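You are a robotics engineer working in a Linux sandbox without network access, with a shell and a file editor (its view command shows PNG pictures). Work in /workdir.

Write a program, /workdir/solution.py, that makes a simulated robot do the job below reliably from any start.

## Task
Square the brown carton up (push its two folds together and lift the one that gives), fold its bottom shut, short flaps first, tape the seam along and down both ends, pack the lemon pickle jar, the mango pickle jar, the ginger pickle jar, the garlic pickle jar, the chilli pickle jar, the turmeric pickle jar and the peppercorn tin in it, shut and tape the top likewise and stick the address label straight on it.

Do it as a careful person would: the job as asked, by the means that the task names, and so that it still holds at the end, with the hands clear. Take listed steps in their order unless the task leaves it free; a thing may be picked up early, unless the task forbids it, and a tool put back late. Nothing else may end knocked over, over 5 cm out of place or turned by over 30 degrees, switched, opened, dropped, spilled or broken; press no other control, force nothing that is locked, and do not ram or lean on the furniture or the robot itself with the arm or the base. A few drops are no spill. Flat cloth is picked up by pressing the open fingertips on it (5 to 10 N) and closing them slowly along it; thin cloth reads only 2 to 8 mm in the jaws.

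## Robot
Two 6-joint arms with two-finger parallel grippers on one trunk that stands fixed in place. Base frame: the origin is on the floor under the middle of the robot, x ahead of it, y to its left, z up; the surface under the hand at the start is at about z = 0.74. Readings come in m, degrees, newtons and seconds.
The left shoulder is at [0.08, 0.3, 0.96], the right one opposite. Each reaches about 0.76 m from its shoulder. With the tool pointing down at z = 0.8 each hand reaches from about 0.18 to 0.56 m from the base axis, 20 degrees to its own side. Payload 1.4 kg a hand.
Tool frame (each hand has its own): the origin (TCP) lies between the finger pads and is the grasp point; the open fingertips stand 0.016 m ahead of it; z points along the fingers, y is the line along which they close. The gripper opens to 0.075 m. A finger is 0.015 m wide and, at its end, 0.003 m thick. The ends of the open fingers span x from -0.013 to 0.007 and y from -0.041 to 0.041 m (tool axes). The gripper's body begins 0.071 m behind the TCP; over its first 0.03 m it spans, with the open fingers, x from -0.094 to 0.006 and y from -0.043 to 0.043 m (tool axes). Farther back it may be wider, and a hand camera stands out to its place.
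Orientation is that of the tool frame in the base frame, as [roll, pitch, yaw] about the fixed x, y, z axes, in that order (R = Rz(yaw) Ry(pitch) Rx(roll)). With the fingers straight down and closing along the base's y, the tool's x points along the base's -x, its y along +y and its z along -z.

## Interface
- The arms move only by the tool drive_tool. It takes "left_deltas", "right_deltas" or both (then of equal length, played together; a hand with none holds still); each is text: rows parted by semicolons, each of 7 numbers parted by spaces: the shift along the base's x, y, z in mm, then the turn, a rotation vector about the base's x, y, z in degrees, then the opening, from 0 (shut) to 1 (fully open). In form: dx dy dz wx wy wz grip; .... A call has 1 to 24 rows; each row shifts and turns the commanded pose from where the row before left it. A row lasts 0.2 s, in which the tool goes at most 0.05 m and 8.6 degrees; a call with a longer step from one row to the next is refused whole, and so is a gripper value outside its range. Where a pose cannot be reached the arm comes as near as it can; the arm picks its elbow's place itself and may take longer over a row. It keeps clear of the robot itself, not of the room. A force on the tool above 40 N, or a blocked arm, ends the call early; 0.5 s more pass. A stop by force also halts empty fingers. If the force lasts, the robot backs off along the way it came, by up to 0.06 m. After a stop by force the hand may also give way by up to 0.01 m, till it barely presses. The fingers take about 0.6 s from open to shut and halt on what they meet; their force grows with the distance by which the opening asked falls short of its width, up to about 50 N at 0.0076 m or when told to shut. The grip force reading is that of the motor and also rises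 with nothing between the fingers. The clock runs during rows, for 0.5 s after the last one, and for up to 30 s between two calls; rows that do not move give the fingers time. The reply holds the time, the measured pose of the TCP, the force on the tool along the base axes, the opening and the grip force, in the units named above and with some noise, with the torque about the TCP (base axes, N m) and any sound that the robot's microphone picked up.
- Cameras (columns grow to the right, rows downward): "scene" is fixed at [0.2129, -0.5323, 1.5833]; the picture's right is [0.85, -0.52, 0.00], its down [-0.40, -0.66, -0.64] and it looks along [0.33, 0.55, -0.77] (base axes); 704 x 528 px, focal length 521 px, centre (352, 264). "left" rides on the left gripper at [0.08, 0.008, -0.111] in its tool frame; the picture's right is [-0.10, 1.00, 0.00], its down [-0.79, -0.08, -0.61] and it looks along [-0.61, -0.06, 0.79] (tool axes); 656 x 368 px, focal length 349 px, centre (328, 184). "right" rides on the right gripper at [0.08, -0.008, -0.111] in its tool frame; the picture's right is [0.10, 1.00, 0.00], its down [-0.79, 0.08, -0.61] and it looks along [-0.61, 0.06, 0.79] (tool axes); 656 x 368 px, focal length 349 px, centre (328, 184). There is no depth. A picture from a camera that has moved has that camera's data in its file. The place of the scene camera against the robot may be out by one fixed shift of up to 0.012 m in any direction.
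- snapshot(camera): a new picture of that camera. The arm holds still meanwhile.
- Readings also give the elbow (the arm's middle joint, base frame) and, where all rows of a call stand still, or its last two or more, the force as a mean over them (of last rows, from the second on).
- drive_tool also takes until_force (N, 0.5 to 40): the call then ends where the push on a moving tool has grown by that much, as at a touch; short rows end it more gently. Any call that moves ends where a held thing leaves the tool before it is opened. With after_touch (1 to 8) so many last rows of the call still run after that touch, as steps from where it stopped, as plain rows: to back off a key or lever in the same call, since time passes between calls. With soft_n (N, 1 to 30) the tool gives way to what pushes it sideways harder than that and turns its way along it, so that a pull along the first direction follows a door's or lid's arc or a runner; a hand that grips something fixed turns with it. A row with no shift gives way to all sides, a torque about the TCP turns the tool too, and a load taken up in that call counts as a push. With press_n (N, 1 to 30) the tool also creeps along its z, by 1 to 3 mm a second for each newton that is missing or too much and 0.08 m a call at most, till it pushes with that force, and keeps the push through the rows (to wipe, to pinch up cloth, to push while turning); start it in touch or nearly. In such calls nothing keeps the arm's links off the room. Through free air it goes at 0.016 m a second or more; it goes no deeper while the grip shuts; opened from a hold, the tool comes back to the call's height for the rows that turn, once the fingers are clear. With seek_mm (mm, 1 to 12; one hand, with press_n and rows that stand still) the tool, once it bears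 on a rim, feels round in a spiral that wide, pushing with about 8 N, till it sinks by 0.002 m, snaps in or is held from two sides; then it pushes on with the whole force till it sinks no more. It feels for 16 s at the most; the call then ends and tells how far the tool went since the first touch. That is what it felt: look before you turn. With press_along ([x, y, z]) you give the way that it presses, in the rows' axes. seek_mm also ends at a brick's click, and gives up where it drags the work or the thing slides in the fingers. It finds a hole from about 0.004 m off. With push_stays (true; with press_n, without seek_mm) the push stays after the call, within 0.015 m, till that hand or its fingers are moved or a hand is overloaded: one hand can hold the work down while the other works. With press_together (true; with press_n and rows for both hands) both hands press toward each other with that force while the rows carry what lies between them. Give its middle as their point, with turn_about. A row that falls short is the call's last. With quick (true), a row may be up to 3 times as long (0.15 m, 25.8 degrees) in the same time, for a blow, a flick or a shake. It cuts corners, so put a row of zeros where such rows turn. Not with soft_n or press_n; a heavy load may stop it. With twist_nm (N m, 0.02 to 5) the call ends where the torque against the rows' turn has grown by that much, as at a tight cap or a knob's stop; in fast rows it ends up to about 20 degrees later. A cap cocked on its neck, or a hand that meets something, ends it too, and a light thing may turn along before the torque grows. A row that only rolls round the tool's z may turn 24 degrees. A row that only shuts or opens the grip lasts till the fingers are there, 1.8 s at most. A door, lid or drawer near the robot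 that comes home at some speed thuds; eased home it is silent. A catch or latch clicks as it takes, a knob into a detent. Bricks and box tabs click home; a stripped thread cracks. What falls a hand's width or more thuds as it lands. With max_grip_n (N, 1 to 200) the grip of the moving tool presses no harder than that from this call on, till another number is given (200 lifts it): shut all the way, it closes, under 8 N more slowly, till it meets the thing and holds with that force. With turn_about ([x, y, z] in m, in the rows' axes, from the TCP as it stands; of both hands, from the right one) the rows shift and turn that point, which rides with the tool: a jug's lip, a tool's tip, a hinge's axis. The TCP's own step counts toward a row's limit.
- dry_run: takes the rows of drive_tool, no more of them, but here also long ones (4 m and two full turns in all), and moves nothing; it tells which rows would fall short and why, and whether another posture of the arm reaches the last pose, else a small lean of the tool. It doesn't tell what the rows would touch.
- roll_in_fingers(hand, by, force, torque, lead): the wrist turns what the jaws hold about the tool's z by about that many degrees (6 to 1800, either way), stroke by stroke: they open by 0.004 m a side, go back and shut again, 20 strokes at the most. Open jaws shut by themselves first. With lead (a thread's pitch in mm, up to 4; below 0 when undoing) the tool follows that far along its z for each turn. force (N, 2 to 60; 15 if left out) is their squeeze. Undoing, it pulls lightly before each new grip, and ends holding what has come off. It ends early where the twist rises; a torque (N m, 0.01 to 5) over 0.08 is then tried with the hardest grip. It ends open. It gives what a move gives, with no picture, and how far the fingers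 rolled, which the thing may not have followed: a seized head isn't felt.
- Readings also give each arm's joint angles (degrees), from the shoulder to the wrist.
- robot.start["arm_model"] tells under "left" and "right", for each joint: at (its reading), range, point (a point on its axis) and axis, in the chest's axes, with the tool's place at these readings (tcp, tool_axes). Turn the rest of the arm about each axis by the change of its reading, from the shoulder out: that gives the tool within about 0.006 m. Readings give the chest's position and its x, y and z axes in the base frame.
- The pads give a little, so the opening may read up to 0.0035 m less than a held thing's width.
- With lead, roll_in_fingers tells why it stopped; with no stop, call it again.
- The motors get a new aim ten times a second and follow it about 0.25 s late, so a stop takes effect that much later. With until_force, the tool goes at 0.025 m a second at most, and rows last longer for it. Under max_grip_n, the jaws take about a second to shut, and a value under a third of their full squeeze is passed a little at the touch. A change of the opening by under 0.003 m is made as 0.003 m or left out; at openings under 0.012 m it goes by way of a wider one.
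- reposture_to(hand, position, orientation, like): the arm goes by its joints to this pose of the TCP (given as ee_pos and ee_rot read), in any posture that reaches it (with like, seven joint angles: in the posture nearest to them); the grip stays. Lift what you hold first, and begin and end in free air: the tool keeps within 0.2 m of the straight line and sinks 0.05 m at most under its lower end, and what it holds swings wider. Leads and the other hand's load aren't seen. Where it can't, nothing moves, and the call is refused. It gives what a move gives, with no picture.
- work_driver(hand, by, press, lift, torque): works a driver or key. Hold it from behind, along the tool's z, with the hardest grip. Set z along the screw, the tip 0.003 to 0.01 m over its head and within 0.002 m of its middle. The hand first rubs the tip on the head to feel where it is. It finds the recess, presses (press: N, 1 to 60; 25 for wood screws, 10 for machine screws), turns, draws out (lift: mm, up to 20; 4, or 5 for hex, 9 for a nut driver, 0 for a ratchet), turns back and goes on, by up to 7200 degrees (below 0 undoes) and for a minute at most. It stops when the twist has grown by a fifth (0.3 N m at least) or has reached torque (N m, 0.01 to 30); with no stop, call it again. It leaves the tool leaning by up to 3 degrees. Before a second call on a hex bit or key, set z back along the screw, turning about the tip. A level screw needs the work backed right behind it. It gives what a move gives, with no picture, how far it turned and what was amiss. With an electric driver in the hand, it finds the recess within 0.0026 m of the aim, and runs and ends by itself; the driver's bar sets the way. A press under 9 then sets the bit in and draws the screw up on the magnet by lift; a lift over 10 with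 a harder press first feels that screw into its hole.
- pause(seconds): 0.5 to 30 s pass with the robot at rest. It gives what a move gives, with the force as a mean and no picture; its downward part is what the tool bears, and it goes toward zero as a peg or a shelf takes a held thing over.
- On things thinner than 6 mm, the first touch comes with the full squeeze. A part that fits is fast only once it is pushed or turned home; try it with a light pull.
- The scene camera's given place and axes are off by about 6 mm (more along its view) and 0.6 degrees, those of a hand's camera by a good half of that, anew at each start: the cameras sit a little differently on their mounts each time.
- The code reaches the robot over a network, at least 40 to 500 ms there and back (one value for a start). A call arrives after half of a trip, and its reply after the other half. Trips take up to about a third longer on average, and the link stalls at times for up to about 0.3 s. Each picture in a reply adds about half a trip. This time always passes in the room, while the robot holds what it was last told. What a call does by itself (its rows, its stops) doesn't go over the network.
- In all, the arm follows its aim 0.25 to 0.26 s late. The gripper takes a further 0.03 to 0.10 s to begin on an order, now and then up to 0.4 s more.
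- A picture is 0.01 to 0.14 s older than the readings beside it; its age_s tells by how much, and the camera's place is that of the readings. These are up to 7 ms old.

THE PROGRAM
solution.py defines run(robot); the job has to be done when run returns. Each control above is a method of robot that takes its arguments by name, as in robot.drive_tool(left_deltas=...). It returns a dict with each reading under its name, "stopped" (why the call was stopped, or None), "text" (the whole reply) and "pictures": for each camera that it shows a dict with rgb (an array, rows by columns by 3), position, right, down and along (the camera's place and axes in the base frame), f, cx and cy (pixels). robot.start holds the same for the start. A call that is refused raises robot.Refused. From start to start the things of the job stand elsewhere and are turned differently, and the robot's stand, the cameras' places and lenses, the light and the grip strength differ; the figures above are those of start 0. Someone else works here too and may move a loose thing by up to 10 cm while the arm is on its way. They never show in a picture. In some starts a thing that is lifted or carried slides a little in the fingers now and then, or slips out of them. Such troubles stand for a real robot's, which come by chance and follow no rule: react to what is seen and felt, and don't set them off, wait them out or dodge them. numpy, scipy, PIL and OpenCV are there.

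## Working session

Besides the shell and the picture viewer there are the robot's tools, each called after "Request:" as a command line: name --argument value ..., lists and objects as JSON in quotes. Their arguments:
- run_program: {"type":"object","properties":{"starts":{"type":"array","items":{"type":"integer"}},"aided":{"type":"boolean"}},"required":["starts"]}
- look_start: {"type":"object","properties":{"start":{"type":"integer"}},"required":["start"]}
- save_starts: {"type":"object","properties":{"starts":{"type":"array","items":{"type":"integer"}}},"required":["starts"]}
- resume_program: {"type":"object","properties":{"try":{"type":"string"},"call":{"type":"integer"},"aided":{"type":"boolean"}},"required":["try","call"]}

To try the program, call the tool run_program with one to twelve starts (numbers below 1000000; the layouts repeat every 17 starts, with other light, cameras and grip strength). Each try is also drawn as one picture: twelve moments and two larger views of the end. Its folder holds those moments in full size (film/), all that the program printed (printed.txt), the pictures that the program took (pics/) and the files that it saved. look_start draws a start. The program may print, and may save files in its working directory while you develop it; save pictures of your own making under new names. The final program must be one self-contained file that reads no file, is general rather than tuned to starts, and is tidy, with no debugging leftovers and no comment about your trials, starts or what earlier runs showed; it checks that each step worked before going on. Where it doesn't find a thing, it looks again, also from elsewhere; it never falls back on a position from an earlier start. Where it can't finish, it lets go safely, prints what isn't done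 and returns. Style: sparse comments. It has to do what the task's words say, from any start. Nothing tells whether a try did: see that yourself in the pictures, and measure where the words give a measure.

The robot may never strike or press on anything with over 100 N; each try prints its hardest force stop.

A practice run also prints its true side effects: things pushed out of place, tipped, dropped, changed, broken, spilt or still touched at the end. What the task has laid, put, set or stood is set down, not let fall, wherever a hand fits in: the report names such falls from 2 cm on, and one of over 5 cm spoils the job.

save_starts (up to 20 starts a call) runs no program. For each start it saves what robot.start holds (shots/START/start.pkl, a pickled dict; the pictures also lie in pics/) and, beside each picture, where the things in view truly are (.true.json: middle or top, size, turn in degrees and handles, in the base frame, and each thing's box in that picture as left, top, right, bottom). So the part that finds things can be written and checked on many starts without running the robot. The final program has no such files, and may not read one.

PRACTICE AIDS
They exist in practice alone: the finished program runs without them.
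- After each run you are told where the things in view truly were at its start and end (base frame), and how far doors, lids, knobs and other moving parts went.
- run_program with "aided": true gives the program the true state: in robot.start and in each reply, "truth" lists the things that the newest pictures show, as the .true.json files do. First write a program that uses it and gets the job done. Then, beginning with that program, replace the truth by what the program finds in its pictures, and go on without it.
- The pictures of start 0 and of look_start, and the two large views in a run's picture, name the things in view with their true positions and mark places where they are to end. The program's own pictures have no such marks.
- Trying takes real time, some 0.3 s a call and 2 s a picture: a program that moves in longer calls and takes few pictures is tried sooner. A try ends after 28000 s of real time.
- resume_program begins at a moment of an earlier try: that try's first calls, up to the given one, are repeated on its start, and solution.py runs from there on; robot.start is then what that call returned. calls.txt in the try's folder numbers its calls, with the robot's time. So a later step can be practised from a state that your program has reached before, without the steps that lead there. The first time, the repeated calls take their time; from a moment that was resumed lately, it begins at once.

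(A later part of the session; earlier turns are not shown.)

View /workdir/tmp/a.png

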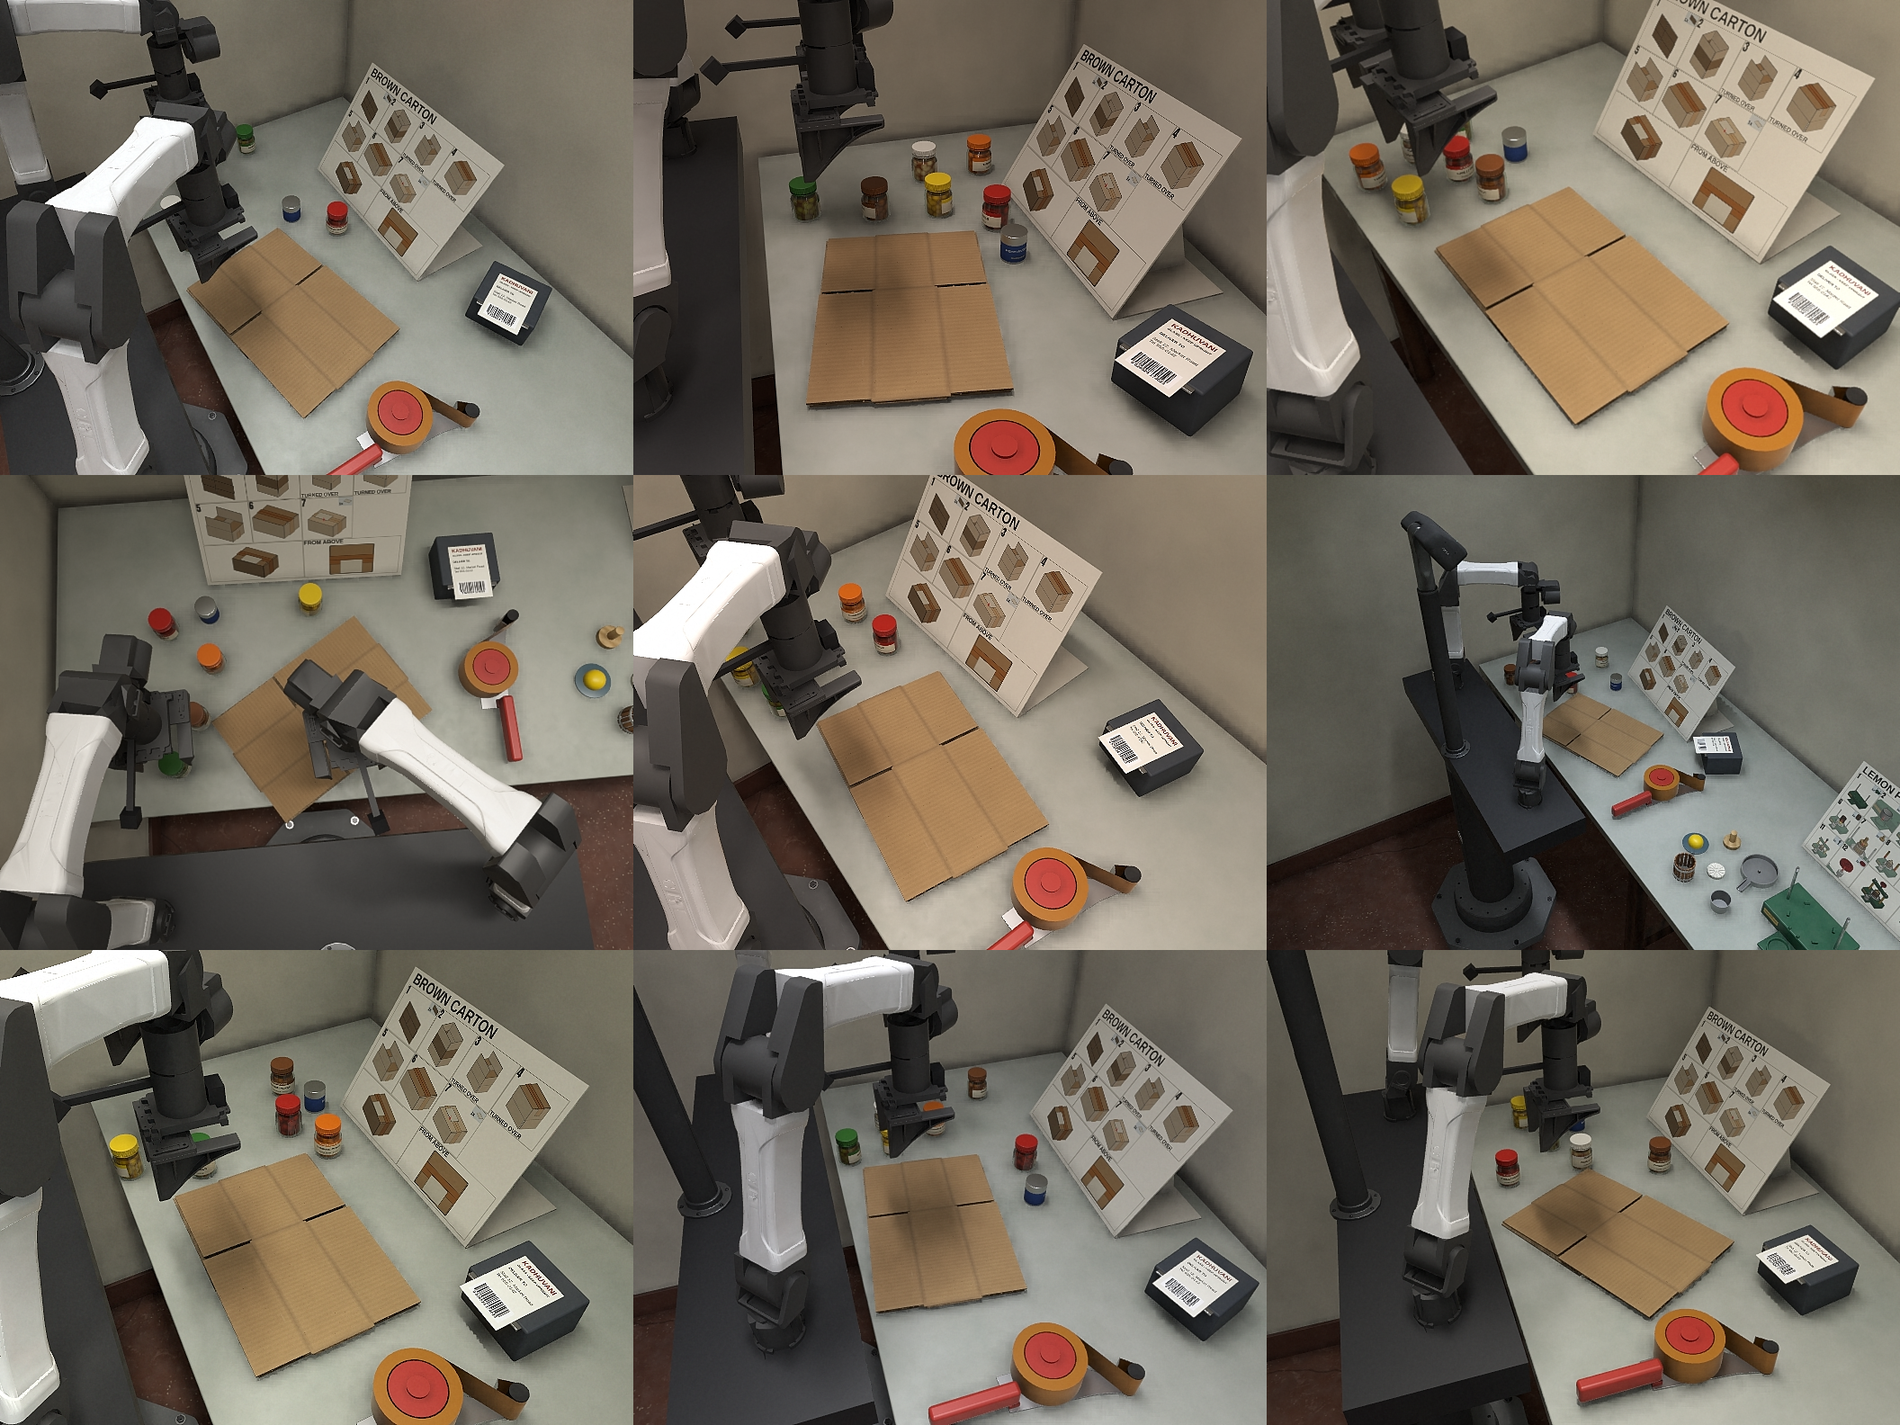

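View /workdir/tmp/b.png

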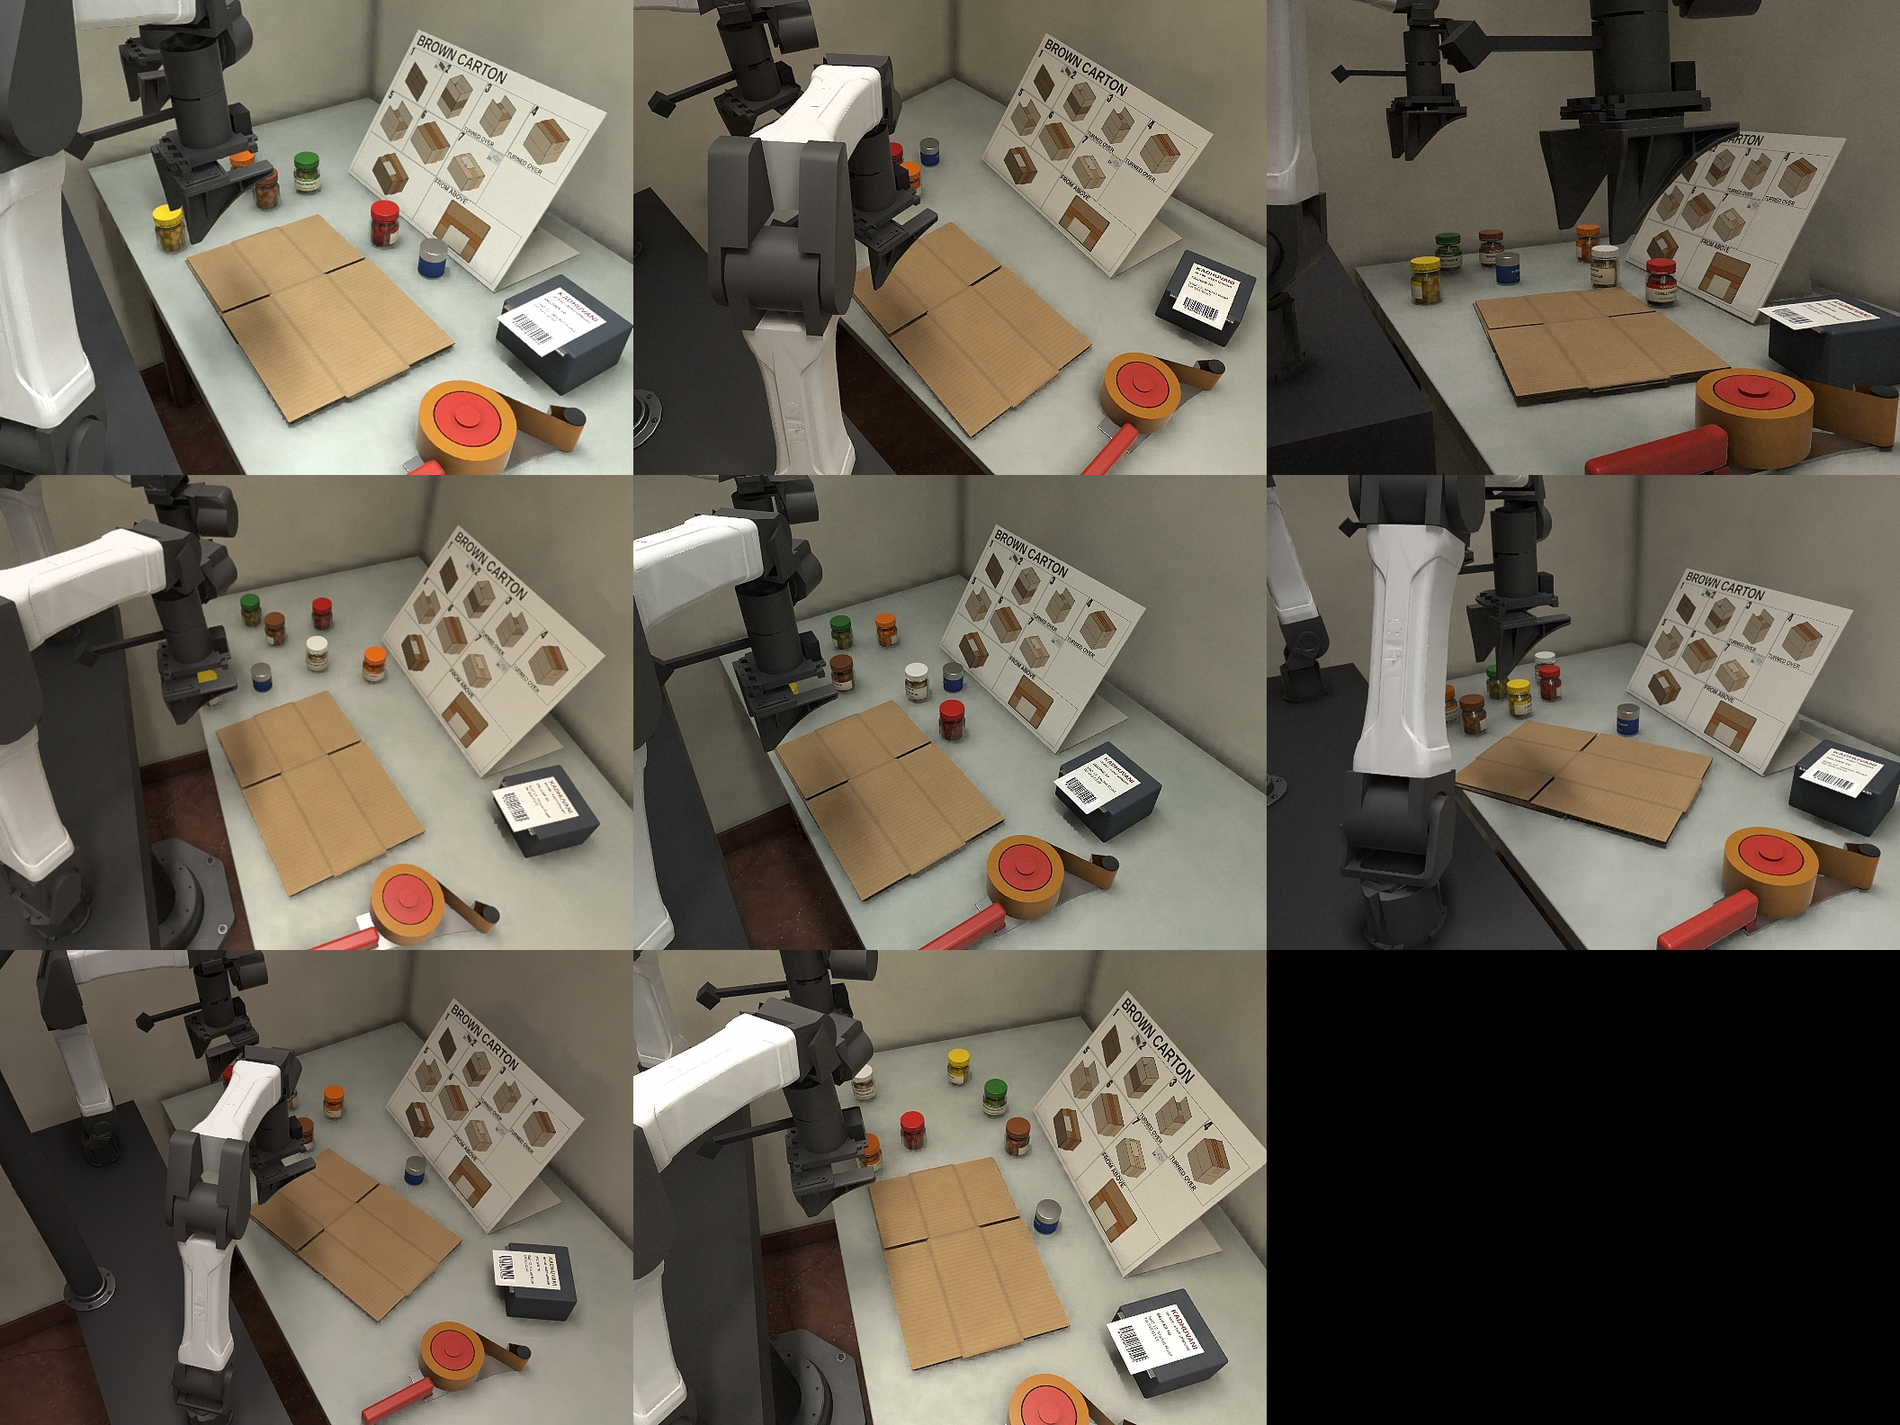

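View /workdir/tmp/c.png

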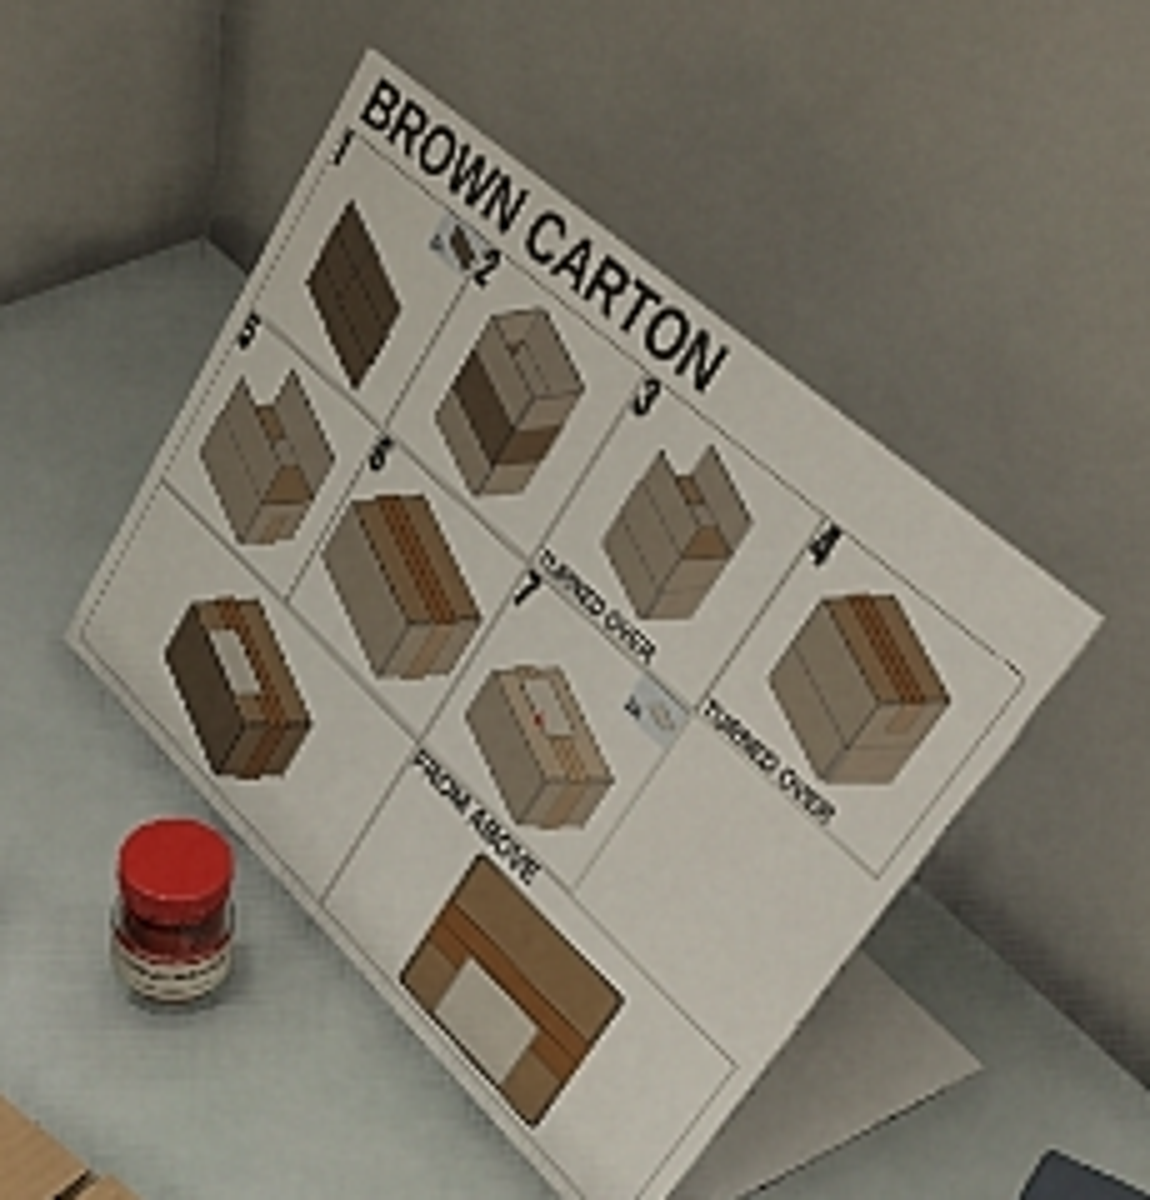

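View /workdir/tmp/d.png

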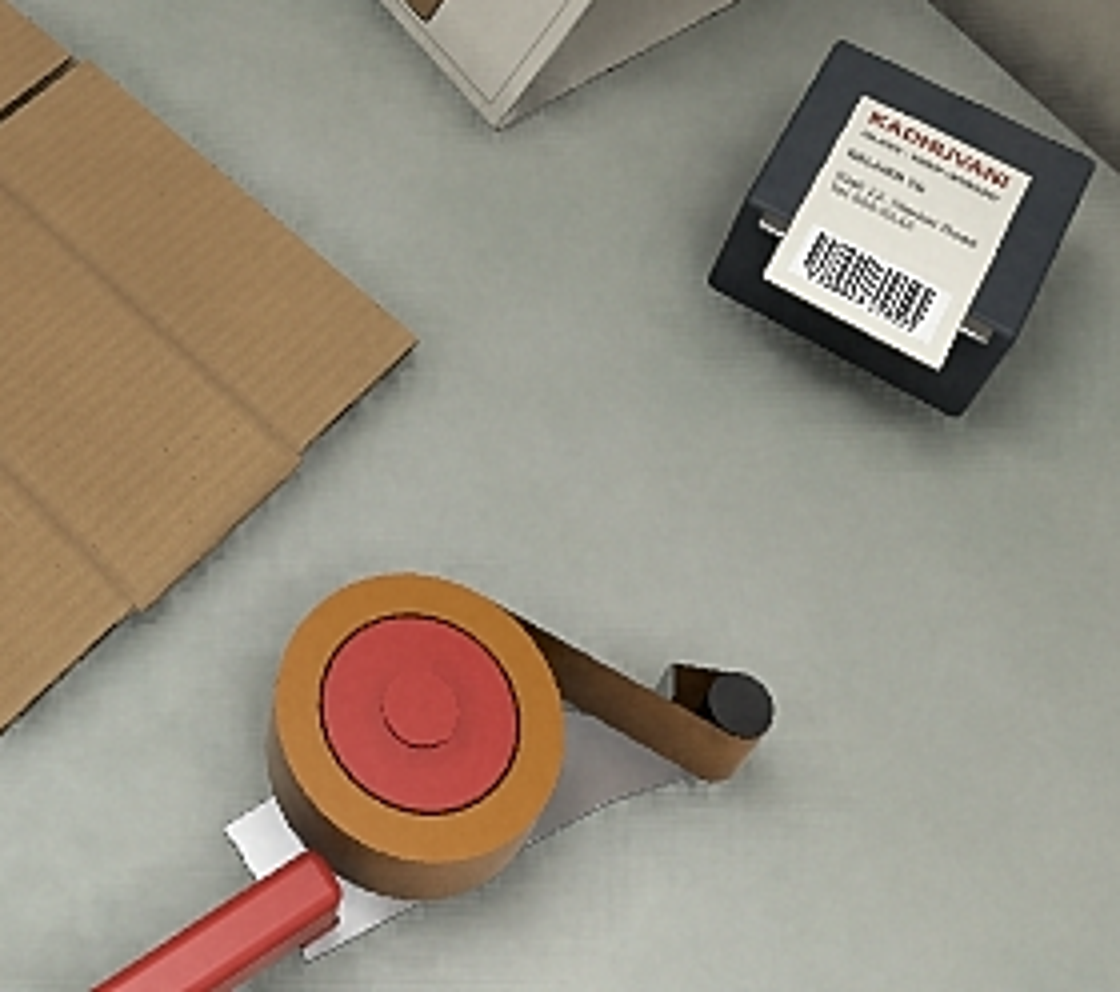

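```bash
cd /workdir; python3 - <<'E'
import json,pickle,numpy as np
for s in range(17):
    T={}
    for c in ('scene','left','right'):
        for t in json.load(open(f'shots/{s}/pics/000_{c}.true.json'))['things']: T[t['name']]=t
    st=pickle.load(open(f'shots/{s}/start.pkl','rb'))
    print('==',s,'cam',st['pictures']['scene']['position'],st['pictures']['scene']['f'],st['pictures']['scene']['rgb'].shape,st['pictures']['left']['rgb'].shape,st['pictures']['left']['f'],'chest',st['chest position'],'L',st['left_ee_pos'],'R',st['right_ee_pos'])
    c=T['brown carton'];print(' carton',c['centre'],c['size'],c['yaw'],'inside',T['brown carton inside']['top'], 'label',T['address label']['centre'],T['address label']['yaw'],T['address label']['size'])
    print(' ',' '.join(f"{n.split()[0]}{t['centre'][:2]}" for n,t in T.items() if 'jar' in n or 'tin' in n))
    o=[n for n in T if not ('carton' in n or 'jar' in n or 'pepper' in n or 'label' in n)]
    if o: print('  other',o)
E
```

```text
== 0 cam [ 0.2129 -0.5323  1.5833] 521.1 (528, 704, 3) (368, 656, 3) 348.7 chest [-0.0001, -0.0001, 0.96] L [0.3348, 0.2995, 0.9834] R [0.2692, -0.0378, 0.9844]
 carton [0.401, 0.014, 0.742] [0.22, 0.096, 0.004] -78.0 inside [0.36, 0.005, 0.824] label [0.766, -0.304, 0.815] -66.0 [0.076, 0.114, 0.0]
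  lemon[0.308, 0.204] mango[0.564, 0.45] ginger[0.432, 0.452] garlic[0.304, 0.289] chilli[0.623, 0.077] turmeric[0.412, 0.331] peppercorn[0.55, 0.165]
== 1 cam [ 0.2466 -0.8258  1.3732] 725.3 (528, 704, 3) (368, 656, 3) 348.7 chest [0.0, 0.0, 0.9599] L [0.2929, 0.1622, 0.9784] R [0.2656, -0.0686, 1.0]
 carton [0.396, -0.011, 0.742] [0.22, 0.096, 0.004] -100.0 inside [0.354, -0.003, 0.823] label [0.649, -0.354, 0.815] -66.0 [0.076, 0.114, 0.0]
  lemon[0.498, 0.161] mango[0.265, 0.215] ginger[0.386, 0.178] garlic[0.505, 0.296] chilli[0.585, 0.089] turmeric[0.619, 0.296] peppercorn[0.579, -0.012]
== 2 cam [ 0.0901 -0.6567  1.4528] 709.1 (528, 704, 3) (368, 656, 3) 348.7 chest [-0.0, -0.0001, 0.9601] L [0.2977, 0.1479, 0.9786] R [0.2676, -0.071, 1.0177]
 carton [0.435, -0.07, 0.742] [0.22, 0.096, 0.004] -90.0 inside [0.393, -0.07, 0.823] label [0.65, -0.41, 0.815] -90.0 [0.076, 0.114, 0.0]
  lemon[0.317, 0.129] mango[0.483, 0.282] ginger[0.449, 0.101] garlic[0.392, 0.271] chilli[0.429, 0.181] turmeric[0.296, 0.252] peppercorn[0.537, 0.171]
== 3 cam [0.2007 0.0141 1.7936] 574.6 (528, 704, 3) (368, 656, 3) 348.7 chest [-0.0001, 0.0, 0.9602] L [0.3094, 0.2441, 0.9784] R [0.2709, -0.0432, 0.9785]
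 carton [0.365, 0.053, 0.742] [0.22, 0.096, 0.004] -57.0 inside [0.33, 0.031, 0.823] label [0.667, -0.34, 0.815] -90.0 [0.076, 0.114, 0.0]
  lemon[0.65, -0.012] mango[0.331, 0.281] ginger[0.423, 0.238] garlic[0.454, 0.375] chilli[0.622, 0.294] turmeric[0.539, 0.199] peppercorn[0.65, 0.205]
== 4 cam [ 0.1994 -0.5526  1.6084] 634.3 (528, 704, 3) (368, 656, 3) 348.7 chest [0.0, -0.0001, 0.9599] L [0.2852, 0.1731, 1.023] R [0.2693, -0.0541, 0.9844]
 carton [0.45, -0.048, 0.742] [0.22, 0.096, 0.004] -97.0 inside [0.408, -0.043, 0.824] label [0.739, -0.323, 0.815] -100.0 [0.076, 0.114, 0.0]
  lemon[0.279, 0.247] mango[0.304, 0.142] ginger[0.429, 0.197] garlic[0.317, 0.38] chilli[0.543, 0.16] turmeric[0.534, 0.277] peppercorn[0.404, 0.283]
== 5 cam [-0.4188 -1.467   2.2295] 725.3 (528, 704, 3) (368, 656, 3) 348.7 chest [0.0001, 0.0, 0.9601] L [0.2726, 0.1926, 1.0239] R [0.2704, -0.0305, 0.9789]
 carton [0.403, 0.038, 0.742] [0.22, 0.096, 0.004] -69.0 inside [0.363, 0.023, 0.823] label [0.678, -0.339, 0.815] -119.0 [0.076, 0.114, 0.0]
  lemon[0.436, 0.296] mango[0.353, 0.232] ginger[0.298, 0.366] garlic[0.646, 0.294] chilli[0.469, 0.209] turmeric[0.403, 0.408] peppercorn[0.62, 0.145]
== 6 cam [ 0.2092 -0.6016  1.4736] 644.4 (528, 704, 3) (368, 656, 3) 348.7 chest [0.0001, -0.0, 0.96] L [0.2876, 0.2729, 0.9778] R [0.2708, -0.0392, 0.9788]
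 carton [0.435, 0.03, 0.742] [0.22, 0.096, 0.004] -90.0 inside [0.393, 0.03, 0.823] label [0.65, -0.31, 0.815] -90.0 [0.076, 0.114, 0.0]
  lemon[0.26, 0.24] mango[0.376, 0.186] ginger[0.609, 0.344] garlic[0.402, 0.403] chilli[0.565, 0.22] turmeric[0.604, 0.131] peppercorn[0.643, 0.263]
== 7 cam [ 0.1647 -0.7346  1.4969] 580.5 (528, 704, 3) (368, 656, 3) 348.7 chest [0.0001, 0.0001, 0.9601] L [0.3417, 0.2417, 1.0044] R [0.2662, -0.0646, 0.979]
 carton [0.354, 0.014, 0.742] [0.22, 0.096, 0.004] -97.0 inside [0.312, 0.019, 0.823] label [0.686, -0.374, 0.815] -72.0 [0.076, 0.114, 0.0]
  lemon[0.316, 0.182] mango[0.218, 0.178] ginger[0.571, 0.338] garlic[0.319, 0.27] chilli[0.578, 0.046] turmeric[0.425, 0.223] peppercorn[0.557, -0.058]
== 8 cam [ 0.0648 -1.0056  1.5897] 725.3 (528, 704, 3) (368, 656, 3) 348.7 chest [-0.0, 0.0001, 0.9601] L [0.3276, 0.2874, 1.0237] R [0.2714, -0.0433, 0.9789]
 carton [0.375, -0.027, 0.742] [0.22, 0.096, 0.004] -61.0 inside [0.338, -0.048, 0.823] label [0.654, -0.331, 0.815] -82.0 [0.076, 0.114, 0.0]
  lemon[0.339, 0.362] mango[0.379, 0.249] ginger[0.583, 0.085] garlic[0.424, 0.152] chilli[0.256, 0.143] turmeric[0.439, 0.407] peppercorn[0.46, 0.305]
== 9 cam [ 0.1253 -0.6391  1.3712] 662.1 (528, 704, 3) (368, 656, 3) 348.7 chest [-0.0, -0.0, 0.96] L [0.3095, 0.2491, 0.9783] R [0.2627, -0.0777, 0.978]
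 carton [0.435, 0.03, 0.742] [0.22, 0.096, 0.004] -90.0 inside [0.393, 0.03, 0.823] label [0.65, -0.31, 0.815] -90.0 [0.076, 0.114, 0.0]
  lemon[0.304, 0.19] mango[0.59, 0.232] ginger[0.498, 0.222] garlic[0.527, 0.393] chilli[0.62, 0.017] turmeric[0.489, 0.304] peppercorn[0.64, -0.089]
== 10 cam [ 0.0356 -0.5232  1.536 ] 611.1 (528, 704, 3) (368, 656, 3) 348.7 chest [-0.0, 0.0001, 0.96] L [0.2781, 0.1832, 1.0163] R [0.2656, -0.0729, 0.9841]
 carton [0.448, -0.029, 0.742] [0.22, 0.096, 0.004] -95.0 inside [0.406, -0.025, 0.824] label [0.72, -0.395, 0.815] -77.0 [0.076, 0.114, 0.0]
  lemon[0.443, 0.16] mango[0.489, 0.275] ginger[0.44, 0.367] garlic[0.336, 0.128] chilli[0.6, 0.269] turmeric[0.584, 0.193] peppercorn[0.688, 0.247]
== 11 cam [ 0.0703 -0.848   1.0709] 725.3 (528, 704, 3) (368, 656, 3) 348.7 chest [0.0, -0.0001, 0.9601] L [0.2978, 0.2585, 0.9837] R [0.2919, -0.4168, 0.9803]Traceback (most recent call last):
  File "<stdin>", line 8, in <module>
KeyError: 'brown carton'
```

```bash
cd /workdir; python3 - <<'E'
import json,pickle,numpy as np
for s in range(11,17):
    T={}
    for c in ('scene','left','right'):
        for t in json.load(open(f'shots/{s}/pics/000_{c}.true.json'))['things']: T[t['name']]=t
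    st=pickle.load(open(f'shots/{s}/start.pkl','rb'))
    print('==',s,'cam',st['pictures']['scene']['position'],st['pictures']['scene']['f'],st['pictures']['scene']['rgb'].shape,st['pictures']['left']['rgb'].shape,st['pictures']['left']['f'],'chest',st['chest position'],'L',st['left_ee_pos'],'R',st['right_ee_pos'])
    if 'brown carton' in T:
        c=T['brown carton'];print(' carton',c['centre'],c['size'],c['yaw'],'inside',T['brown carton inside']['top'], 'label',T['address label']['centre'],T['address label']['yaw'],T['address label']['size'])
    else: print(T)
    print(' ',' '.join(f"{n.split()[0]}{t['centre'][:2]}" for n,t in T.items() if 'jar' in n or 'tin' in n))
    o=[n for n in T if not ('carton' in n or 'jar' in n or 'pepper' in n or 'label' in n)]
    if o: print('  other',o)
for s in (6,):
    for t in json.load(open(f'shots/{s}/pics/000_scene.true.json'))['things']:
        if 'carton' in t['name']: print(t)
E
```

```text
== 11 cam [ 0.0703 -0.848   1.0709] 725.3 (528, 704, 3) (368, 656, 3) 348.7 chest [0.0, -0.0001, 0.9601] L [0.2978, 0.2585, 0.9837] R [0.2919, -0.4168, 0.9803]
{'lemon pickle jar': {'name': 'lemon pickle jar', 'centre': [0.309, 0.192, 0.775], 'size': [0.05, 0.05, 0.07], 'yaw': -137.0, 'tilt': 0, 'foot_top_z': [0.74, 0.81]}, 'brown carton inside': {'name': 'brown carton inside', 'top': [0.434, 0.013, 0.824], 'size': [0.208, 0.148], 'yaw': -101.0}, 'mango pickle jar': {'name': 'mango pickle jar', 'centre': [0.397, 0.37, 0.775], 'size': [0.05, 0.05, 0.07], 'yaw': -34.0, 'tilt': 0, 'foot_top_z': [0.74, 0.81]}, 'ginger pickle jar': {'name': 'ginger pickle jar', 'centre': [0.48, 0.359, 0.775], 'size': [0.05, 0.05, 0.07], 'yaw': 13.0, 'tilt': 0, 'foot_top_z': [0.74, 0.81]}, 'garlic pickle jar': {'name': 'garlic pickle jar', 'centre': [0.606,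 0.123, 0.775], 'size': [0.05, 0.05, 0.07], 'yaw': -96.0, 'tilt': 0, 'foot_top_z': [0.74, 0.81], 'box': [631, 272, 656, 319]}, 'chilli pickle jar': {'name': 'chilli pickle jar', 'centre': [0.637, -0.006, 0.775], 'size': [0.05, 0.05, 0.07], 'yaw': 4.0, 'tilt': 0, 'foot_top_z': [0.74, 0.81], 'box': [544, 275, 601, 332]}, 'turmeric pickle jar': {'name': 'turmeric pickle jar', 'centre': [0.67, 0.308, 0.775], 'size': [0.05, 0.05, 0.07], 'yaw': -163.0, 'tilt': 0, 'foot_top_z': [0.74, 0.81]}, 'peppercorn tin': {'name': 'peppercorn tin', 'centre': [0.465, 0.23, 0.766], 'size': [0.043, 0.043, 0.052], 'yaw': 60.0, 'tilt': 0, 'foot_top_z': [0.74, 0.792]}, 'address label': {'name': 'address label', 'centre': [0.646, -0.319, 0.815], 'size': [0.076, 0.114, 0.0], 'yaw': -100.0, 'tilt': 0, 'foot_top_z': [0.814, 0.816], 'box': [333, 282, 412, 334]}, 'red tape gun': {'name': 'red tape gun', 'centre': [0.434, -0.42, 0.769], 'size': [0.307, 0.125, 0.058], 'yaw': 0.0, 'tilt': 0, 'foot_top_z': [0.74, 0.798], 'handles': [[0.34, -0.437, 0.769]], 'box': [258, 8, 371, 262]}, 'brown carton left bottom flap': {'name': 'brown carton left bottom flap', 'centre': [0.397, 0.051, 0.748], 'handles': [[0.361, 0.032, 0.749]], 'moves': 'turns', 'axis': [-0.18, -0.98, 0.03], 'pivot': [0.437, 0.043, 0.748], 'now': 0.0, 'shut_open': [90.0, 0.0], 'box': [642, 173, 656, 190]}, 'lemon half': {'name': 'lemon half', 'centre': [0.435, -0.635, 0.757], 'size': [0.043, 0.043, 0.022], 'yaw': -90.0, 'tilt': 0, 'foot_top_z': [0.746, 0.768], 'box': [106, 111, 150, 149]}, 'lemon coaster': {'name': 'lemon coaster', 'centre': [0.435, -0.635, 0.743], 'size': [0.075, 0.075, 0.006], 'yaw': -90.0, 'tilt': 0, 'foot_top_z': [0.74, 0.746], 'box': [95, 96, 165, 155]}, 'brown carton front bottom flap': {'name': 'brown carton front bottom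 flap', 'centre': [0.388, 0.022, 0.742], 'handles': [[0.363, 0.063, 0.742]], 'moves': 'turns', 'axis': [0.18, 0.98, 0.0], 'pivot': [0.428, 0.014, 0.742], 'now': -0.0, 'shut_open': [90.0, 0.0]}, 'brown carton right bottom flap': {'name': 'brown carton right bottom flap', 'centre': [0.357, -0.166, 0.745], 'handles': [[0.33, -0.134, 0.744]], 'moves': 'turns', 'axis': [0.18, 0.98, -0.03], 'pivot': [0.397, -0.173, 0.745], 'now': -0.0, 'shut_open': [90.0, 0.0], 'box': [481, 63, 530, 130]}, 'slatted press cage': {'name': 'slatted press cage', 'centre': [0.345, -0.7, 0.768], 'size': [0.057, 0.057, 0.056], 'yaw': -90.0, 'tilt': 0, 'foot_top_z': [0.74, 0.796], 'box': [0, 4, 75, 89]}}
  lemon[0.309, 0.192] mango[0.397, 0.37] ginger[0.48, 0.359] garlic[0.606, 0.123] chilli[0.637, -0.006] turmeric[0.67, 0.308] peppercorn[0.465, 0.23]
  other ['red tape gun', 'lemon half', 'lemon coaster', 'slatted press cage']
== 12 cam [ 0.3146 -0.6159  1.5471] 546.4 (528, 704, 3) (368, 656, 3) 348.7 chest [-0.0001, -0.0002, 0.96] L [0.2972, 0.1511, 0.9783] R [0.2644, -0.0735, 0.9785]
 carton [0.449, -0.054, 0.742] [0.22, 0.096, 0.004] -83.0 inside [0.407, -0.06, 0.823] label [0.778, -0.341, 0.815] -95.0 [0.076, 0.114, 0.0]
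  lemon[0.316, 0.128] mango[0.463, 0.352] ginger[0.501, 0.265] garlic[0.566, 0.153] chilli[0.622, 0.281] turmeric[0.674, 0.08] peppercorn[0.433, 0.132]
== 13 cam [ 0.216  -0.5872  1.4464] 580.1 (528, 704, 3) (368, 656, 3) 348.7 chest [0.0, 0.0, 0.9601] L [0.3409, 0.247, 0.9834] R [0.2692, -0.0378, 0.9839]
 carton [0.43, 0.059, 0.742] [0.22, 0.096, 0.004] -88.0 inside [0.388, 0.058, 0.824] label [0.7, -0.26, 0.815] -90.0 [0.076, 0.114, 0.0]
  lemon[0.362, 0.248] mango[0.551, 0.419] ginger[0.49, 0.27] garlic[0.608, 0.16] chilli[0.606, 0.021] turmeric[0.644, 0.373] peppercorn[0.686, 0.144]
== 14 cam [ 0.0125 -0.6835  1.2298] 611.8 (528, 704, 3) (368, 656, 3) 348.7 chest [-0.0002, 0.0, 0.9598] L [0.2678, 0.2894, 1.0091] R [0.2711, -0.018, 0.9787]
 carton [0.385, 0.06, 0.742] [0.22, 0.096, 0.004] -59.0 inside [0.349, 0.038, 0.823] label [0.679, -0.308, 0.815] -76.0 [0.076, 0.114, 0.0]
  lemon[0.442, 0.264] mango[0.442, 0.372] ginger[0.332, 0.242] garlic[0.573, 0.392] chilli[0.537, 0.306] turmeric[0.302, 0.32] peppercorn[0.582, 0.077]
== 15 cam [ 0.0412 -0.7118  1.8523] 725.3 (528, 704, 3) (368, 656, 3) 348.7 chest [0.0001, -0.0001, 0.96] L [0.2932, 0.2654, 1.032] R [0.2719, -0.009, 0.9782]
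 carton [0.438, 0.056, 0.742] [0.22, 0.096, 0.004] -72.0 inside [0.398, 0.043, 0.823] label [0.671, -0.297, 0.815] -123.0 [0.076, 0.114, 0.0]
  lemon[0.324, 0.236] mango[0.394, 0.385] ginger[0.479, 0.234] garlic[0.505, 0.375] chilli[0.409, 0.476] turmeric[0.591, 0.297] peppercorn[0.649, 0.033]
== 16 cam [ 0.3413 -0.5222  1.5677] 596.2 (528, 704, 3) (368, 656, 3) 348.7 chest [0.0, 0.0001, 0.9599] L [0.2891, 0.1656, 1.0298] R [0.2713, -0.0348, 0.978]
 carton [0.485, 0.03, 0.742] [0.22, 0.096, 0.004] -90.0 inside [0.443, 0.03, 0.823] label [0.7, -0.31, 0.815] -90.0 [0.076, 0.114, 0.0]
  lemon[0.614, 0.384] mango[0.659, 0.267] ginger[0.664, 0.148] garlic[0.4, 0.392] chilli[0.47, 0.221] turmeric[0.373, 0.186] peppercorn[0.652, -0.042]
{'name': 'brown carton', 'centre': [0.435, 0.03, 0.742], 'size': [0.22, 0.096, 0.004], 'yaw': -90.0, 'tilt': 0, 'foot_top_z': [0.74, 0.743]}
{'name': 'brown carton inside', 'top': [0.393, 0.03, 0.823], 'size': [0.208, 0.148], 'yaw': -90.0}
{'name': 'brown carton back bottom flap', 'centre': [0.346, -0.13, 0.751], 'handles': [[0.314, -0.166, 0.751]], 'moves': 'turns', 'axis': [0.0, -1.0, 0.0], 'pivot': [0.387, -0.13, 0.751], 'now': 0.0, 'shut_open': [90.0, 0.0], 'box': [225, 326, 346, 475]}
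{'name': 'brown carton front bottom flap', 'centre': [0.346, 0.03, 0.742], 'handles': [[0.314, 0.066, 0.742]], 'moves': 'turns', 'axis': [0.0, 1.0, 0.0], 'pivot': [0.387, 0.03, 0.742], 'now': 0.0, 'shut_open': [90.0, 0.0], 'box': [192, 276, 278, 380]}
{'name': 'brown carton left bottom flap', 'centre': [0.35, 0.06, 0.748], 'handles': [[0.318, 0.034, 0.749]], 'moves': 'turns', 'axis': [0.0, -1.0, 0.03], 'pivot': [0.391, 0.06, 0.748], 'now': 0.0, 'shut_open': [90.0, 0.0], 'box': [195, 258, 280, 343]}
{'name': 'brown carton right bottom flap', 'centre': [0.35, -0.16, 0.745], 'handles': [[0.318, -0.134, 0.744]], 'moves': 'turns', 'axis': [0.0, 1.0, -0.03], 'pivot': [0.391, -0.16, 0.745], 'now': -0.0, 'shut_open': [90.0, 0.0], 'box': [287, 448, 346, 476]}
{'name': 'brown carton back wall', 'centre': [0.435, -0.13, 0.751], 'moves': 'turns', 'axis': [-1.0, 0.0, 0.0], 'pivot': [0.435, -0.24, 0.749], 'now': 178.0, 'shut_open': [90.0, 0.0], 'box': [278, 301, 416, 450]}
{'name': 'brown carton left wall', 'centre': [0.435, 0.06, 0.748], 'moves': 'turns', 'axis': [-1.0, 0.0, 0.0], 'pivot': [0.435, -0.02, 0.749], 'now': 2.0, 'shut_open': [90.0, 0.0], 'box': [243, 239, 337, 323]}
```

Request:
look_start --start 6

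```text
clock: 0.0
left_ee_pos: [0.2876, 0.2729, 0.9778]
left_ee_rot: [179.3, 0.2, -180.0]
left_wrist_force: [0.2, 0.5, 0.0]
left_moment: [0.02, 0.0, -0.03]
left_width: 0.075
left_gripper_force: 0.1
left_joint angles: [6.1, 0.0, 0.0, 105.1, 74.8, 90.7, 6.1]
left_elbow: [0.0799, 0.2979, 1.224]
right_ee_pos: [0.2708, -0.0392, 0.9788]
right_ee_rot: [180.0, 0.3, -179.7]
right_wrist_force: [0.5, 0.2, 0.3]
right_moment: [0.0, 0.0, 0.04]
right_width: 0.075
right_gripper_force: 0.0
right_joint angles: [45.8, 20.4, 0.0, 80.7, 78.7, 90.2, 45.5]
right_elbow: [0.138, -0.22, 1.2081]
chest position: [0.0001, -0.0, 0.96]
chest axes: [[1.0, -0.0004, 0.0], [0.0004, 1.0, 0.0], [0.0, 0.0, 1.0]]
pictures: runs/002_start6/pics/000_scene.png, runs/002_start6/pics/000_right.png, runs/002_start6/pics/000_left.png
```

View /workdir/runs/002_start6/pics/000_scene.png

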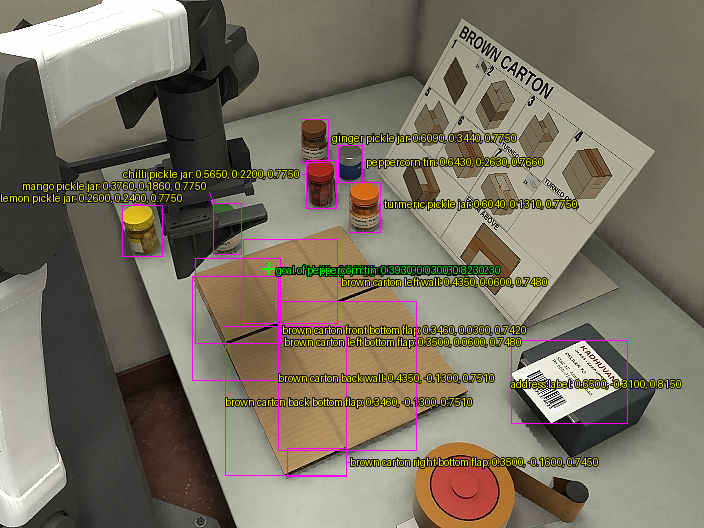

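```bash
cd /workdir; ls -R runs | head -30; python3 - <<'E'
import json,pickle,numpy as np
for s in range(17):
    T={}
    for c in ('scene','left','right'):
        for t in json.load(open(f'shots/{s}/pics/000_{c}.true.json'))['things']: T[t['name']]=t
    print(s,T.get('red tape gun'))
import cv2
# rectify instruction board from start 2
im=cv2.imread('shots/9/pics/000_scene.png')
src=np.float32([[463,32],[674,124],[548,322],[387,190]])
dst=np.float32([[0,0],[1400,0],[1400,1100],[0,1100]])
cv2.imwrite('tmp/c.png',cv2.warpPerspective(im,cv2.getPerspectiveTransform(src,dst),(1400,1100),flags=cv2.INTER_CUBIC))
E
```

```text
runs:
002_start6

runs/002_start6:
pics

runs/002_start6/pics:
000_left.json
000_left.png
000_right.json
000_right.png
000_scene.json
000_scene.png
0 None
1 None
2 None
3 None
4 None
5 None
6 None
7 None
8 None
9 None
10 None
11 {'name': 'red tape gun', 'centre': [0.434, -0.42, 0.769], 'size': [0.307, 0.125, 0.058], 'yaw': 0.0, 'tilt': 0, 'foot_top_z': [0.74, 0.798], 'handles': [[0.34, -0.437, 0.769]], 'box': [258, 8, 371, 262]}
12 None
13 None
14 None
15 None
16 None
```

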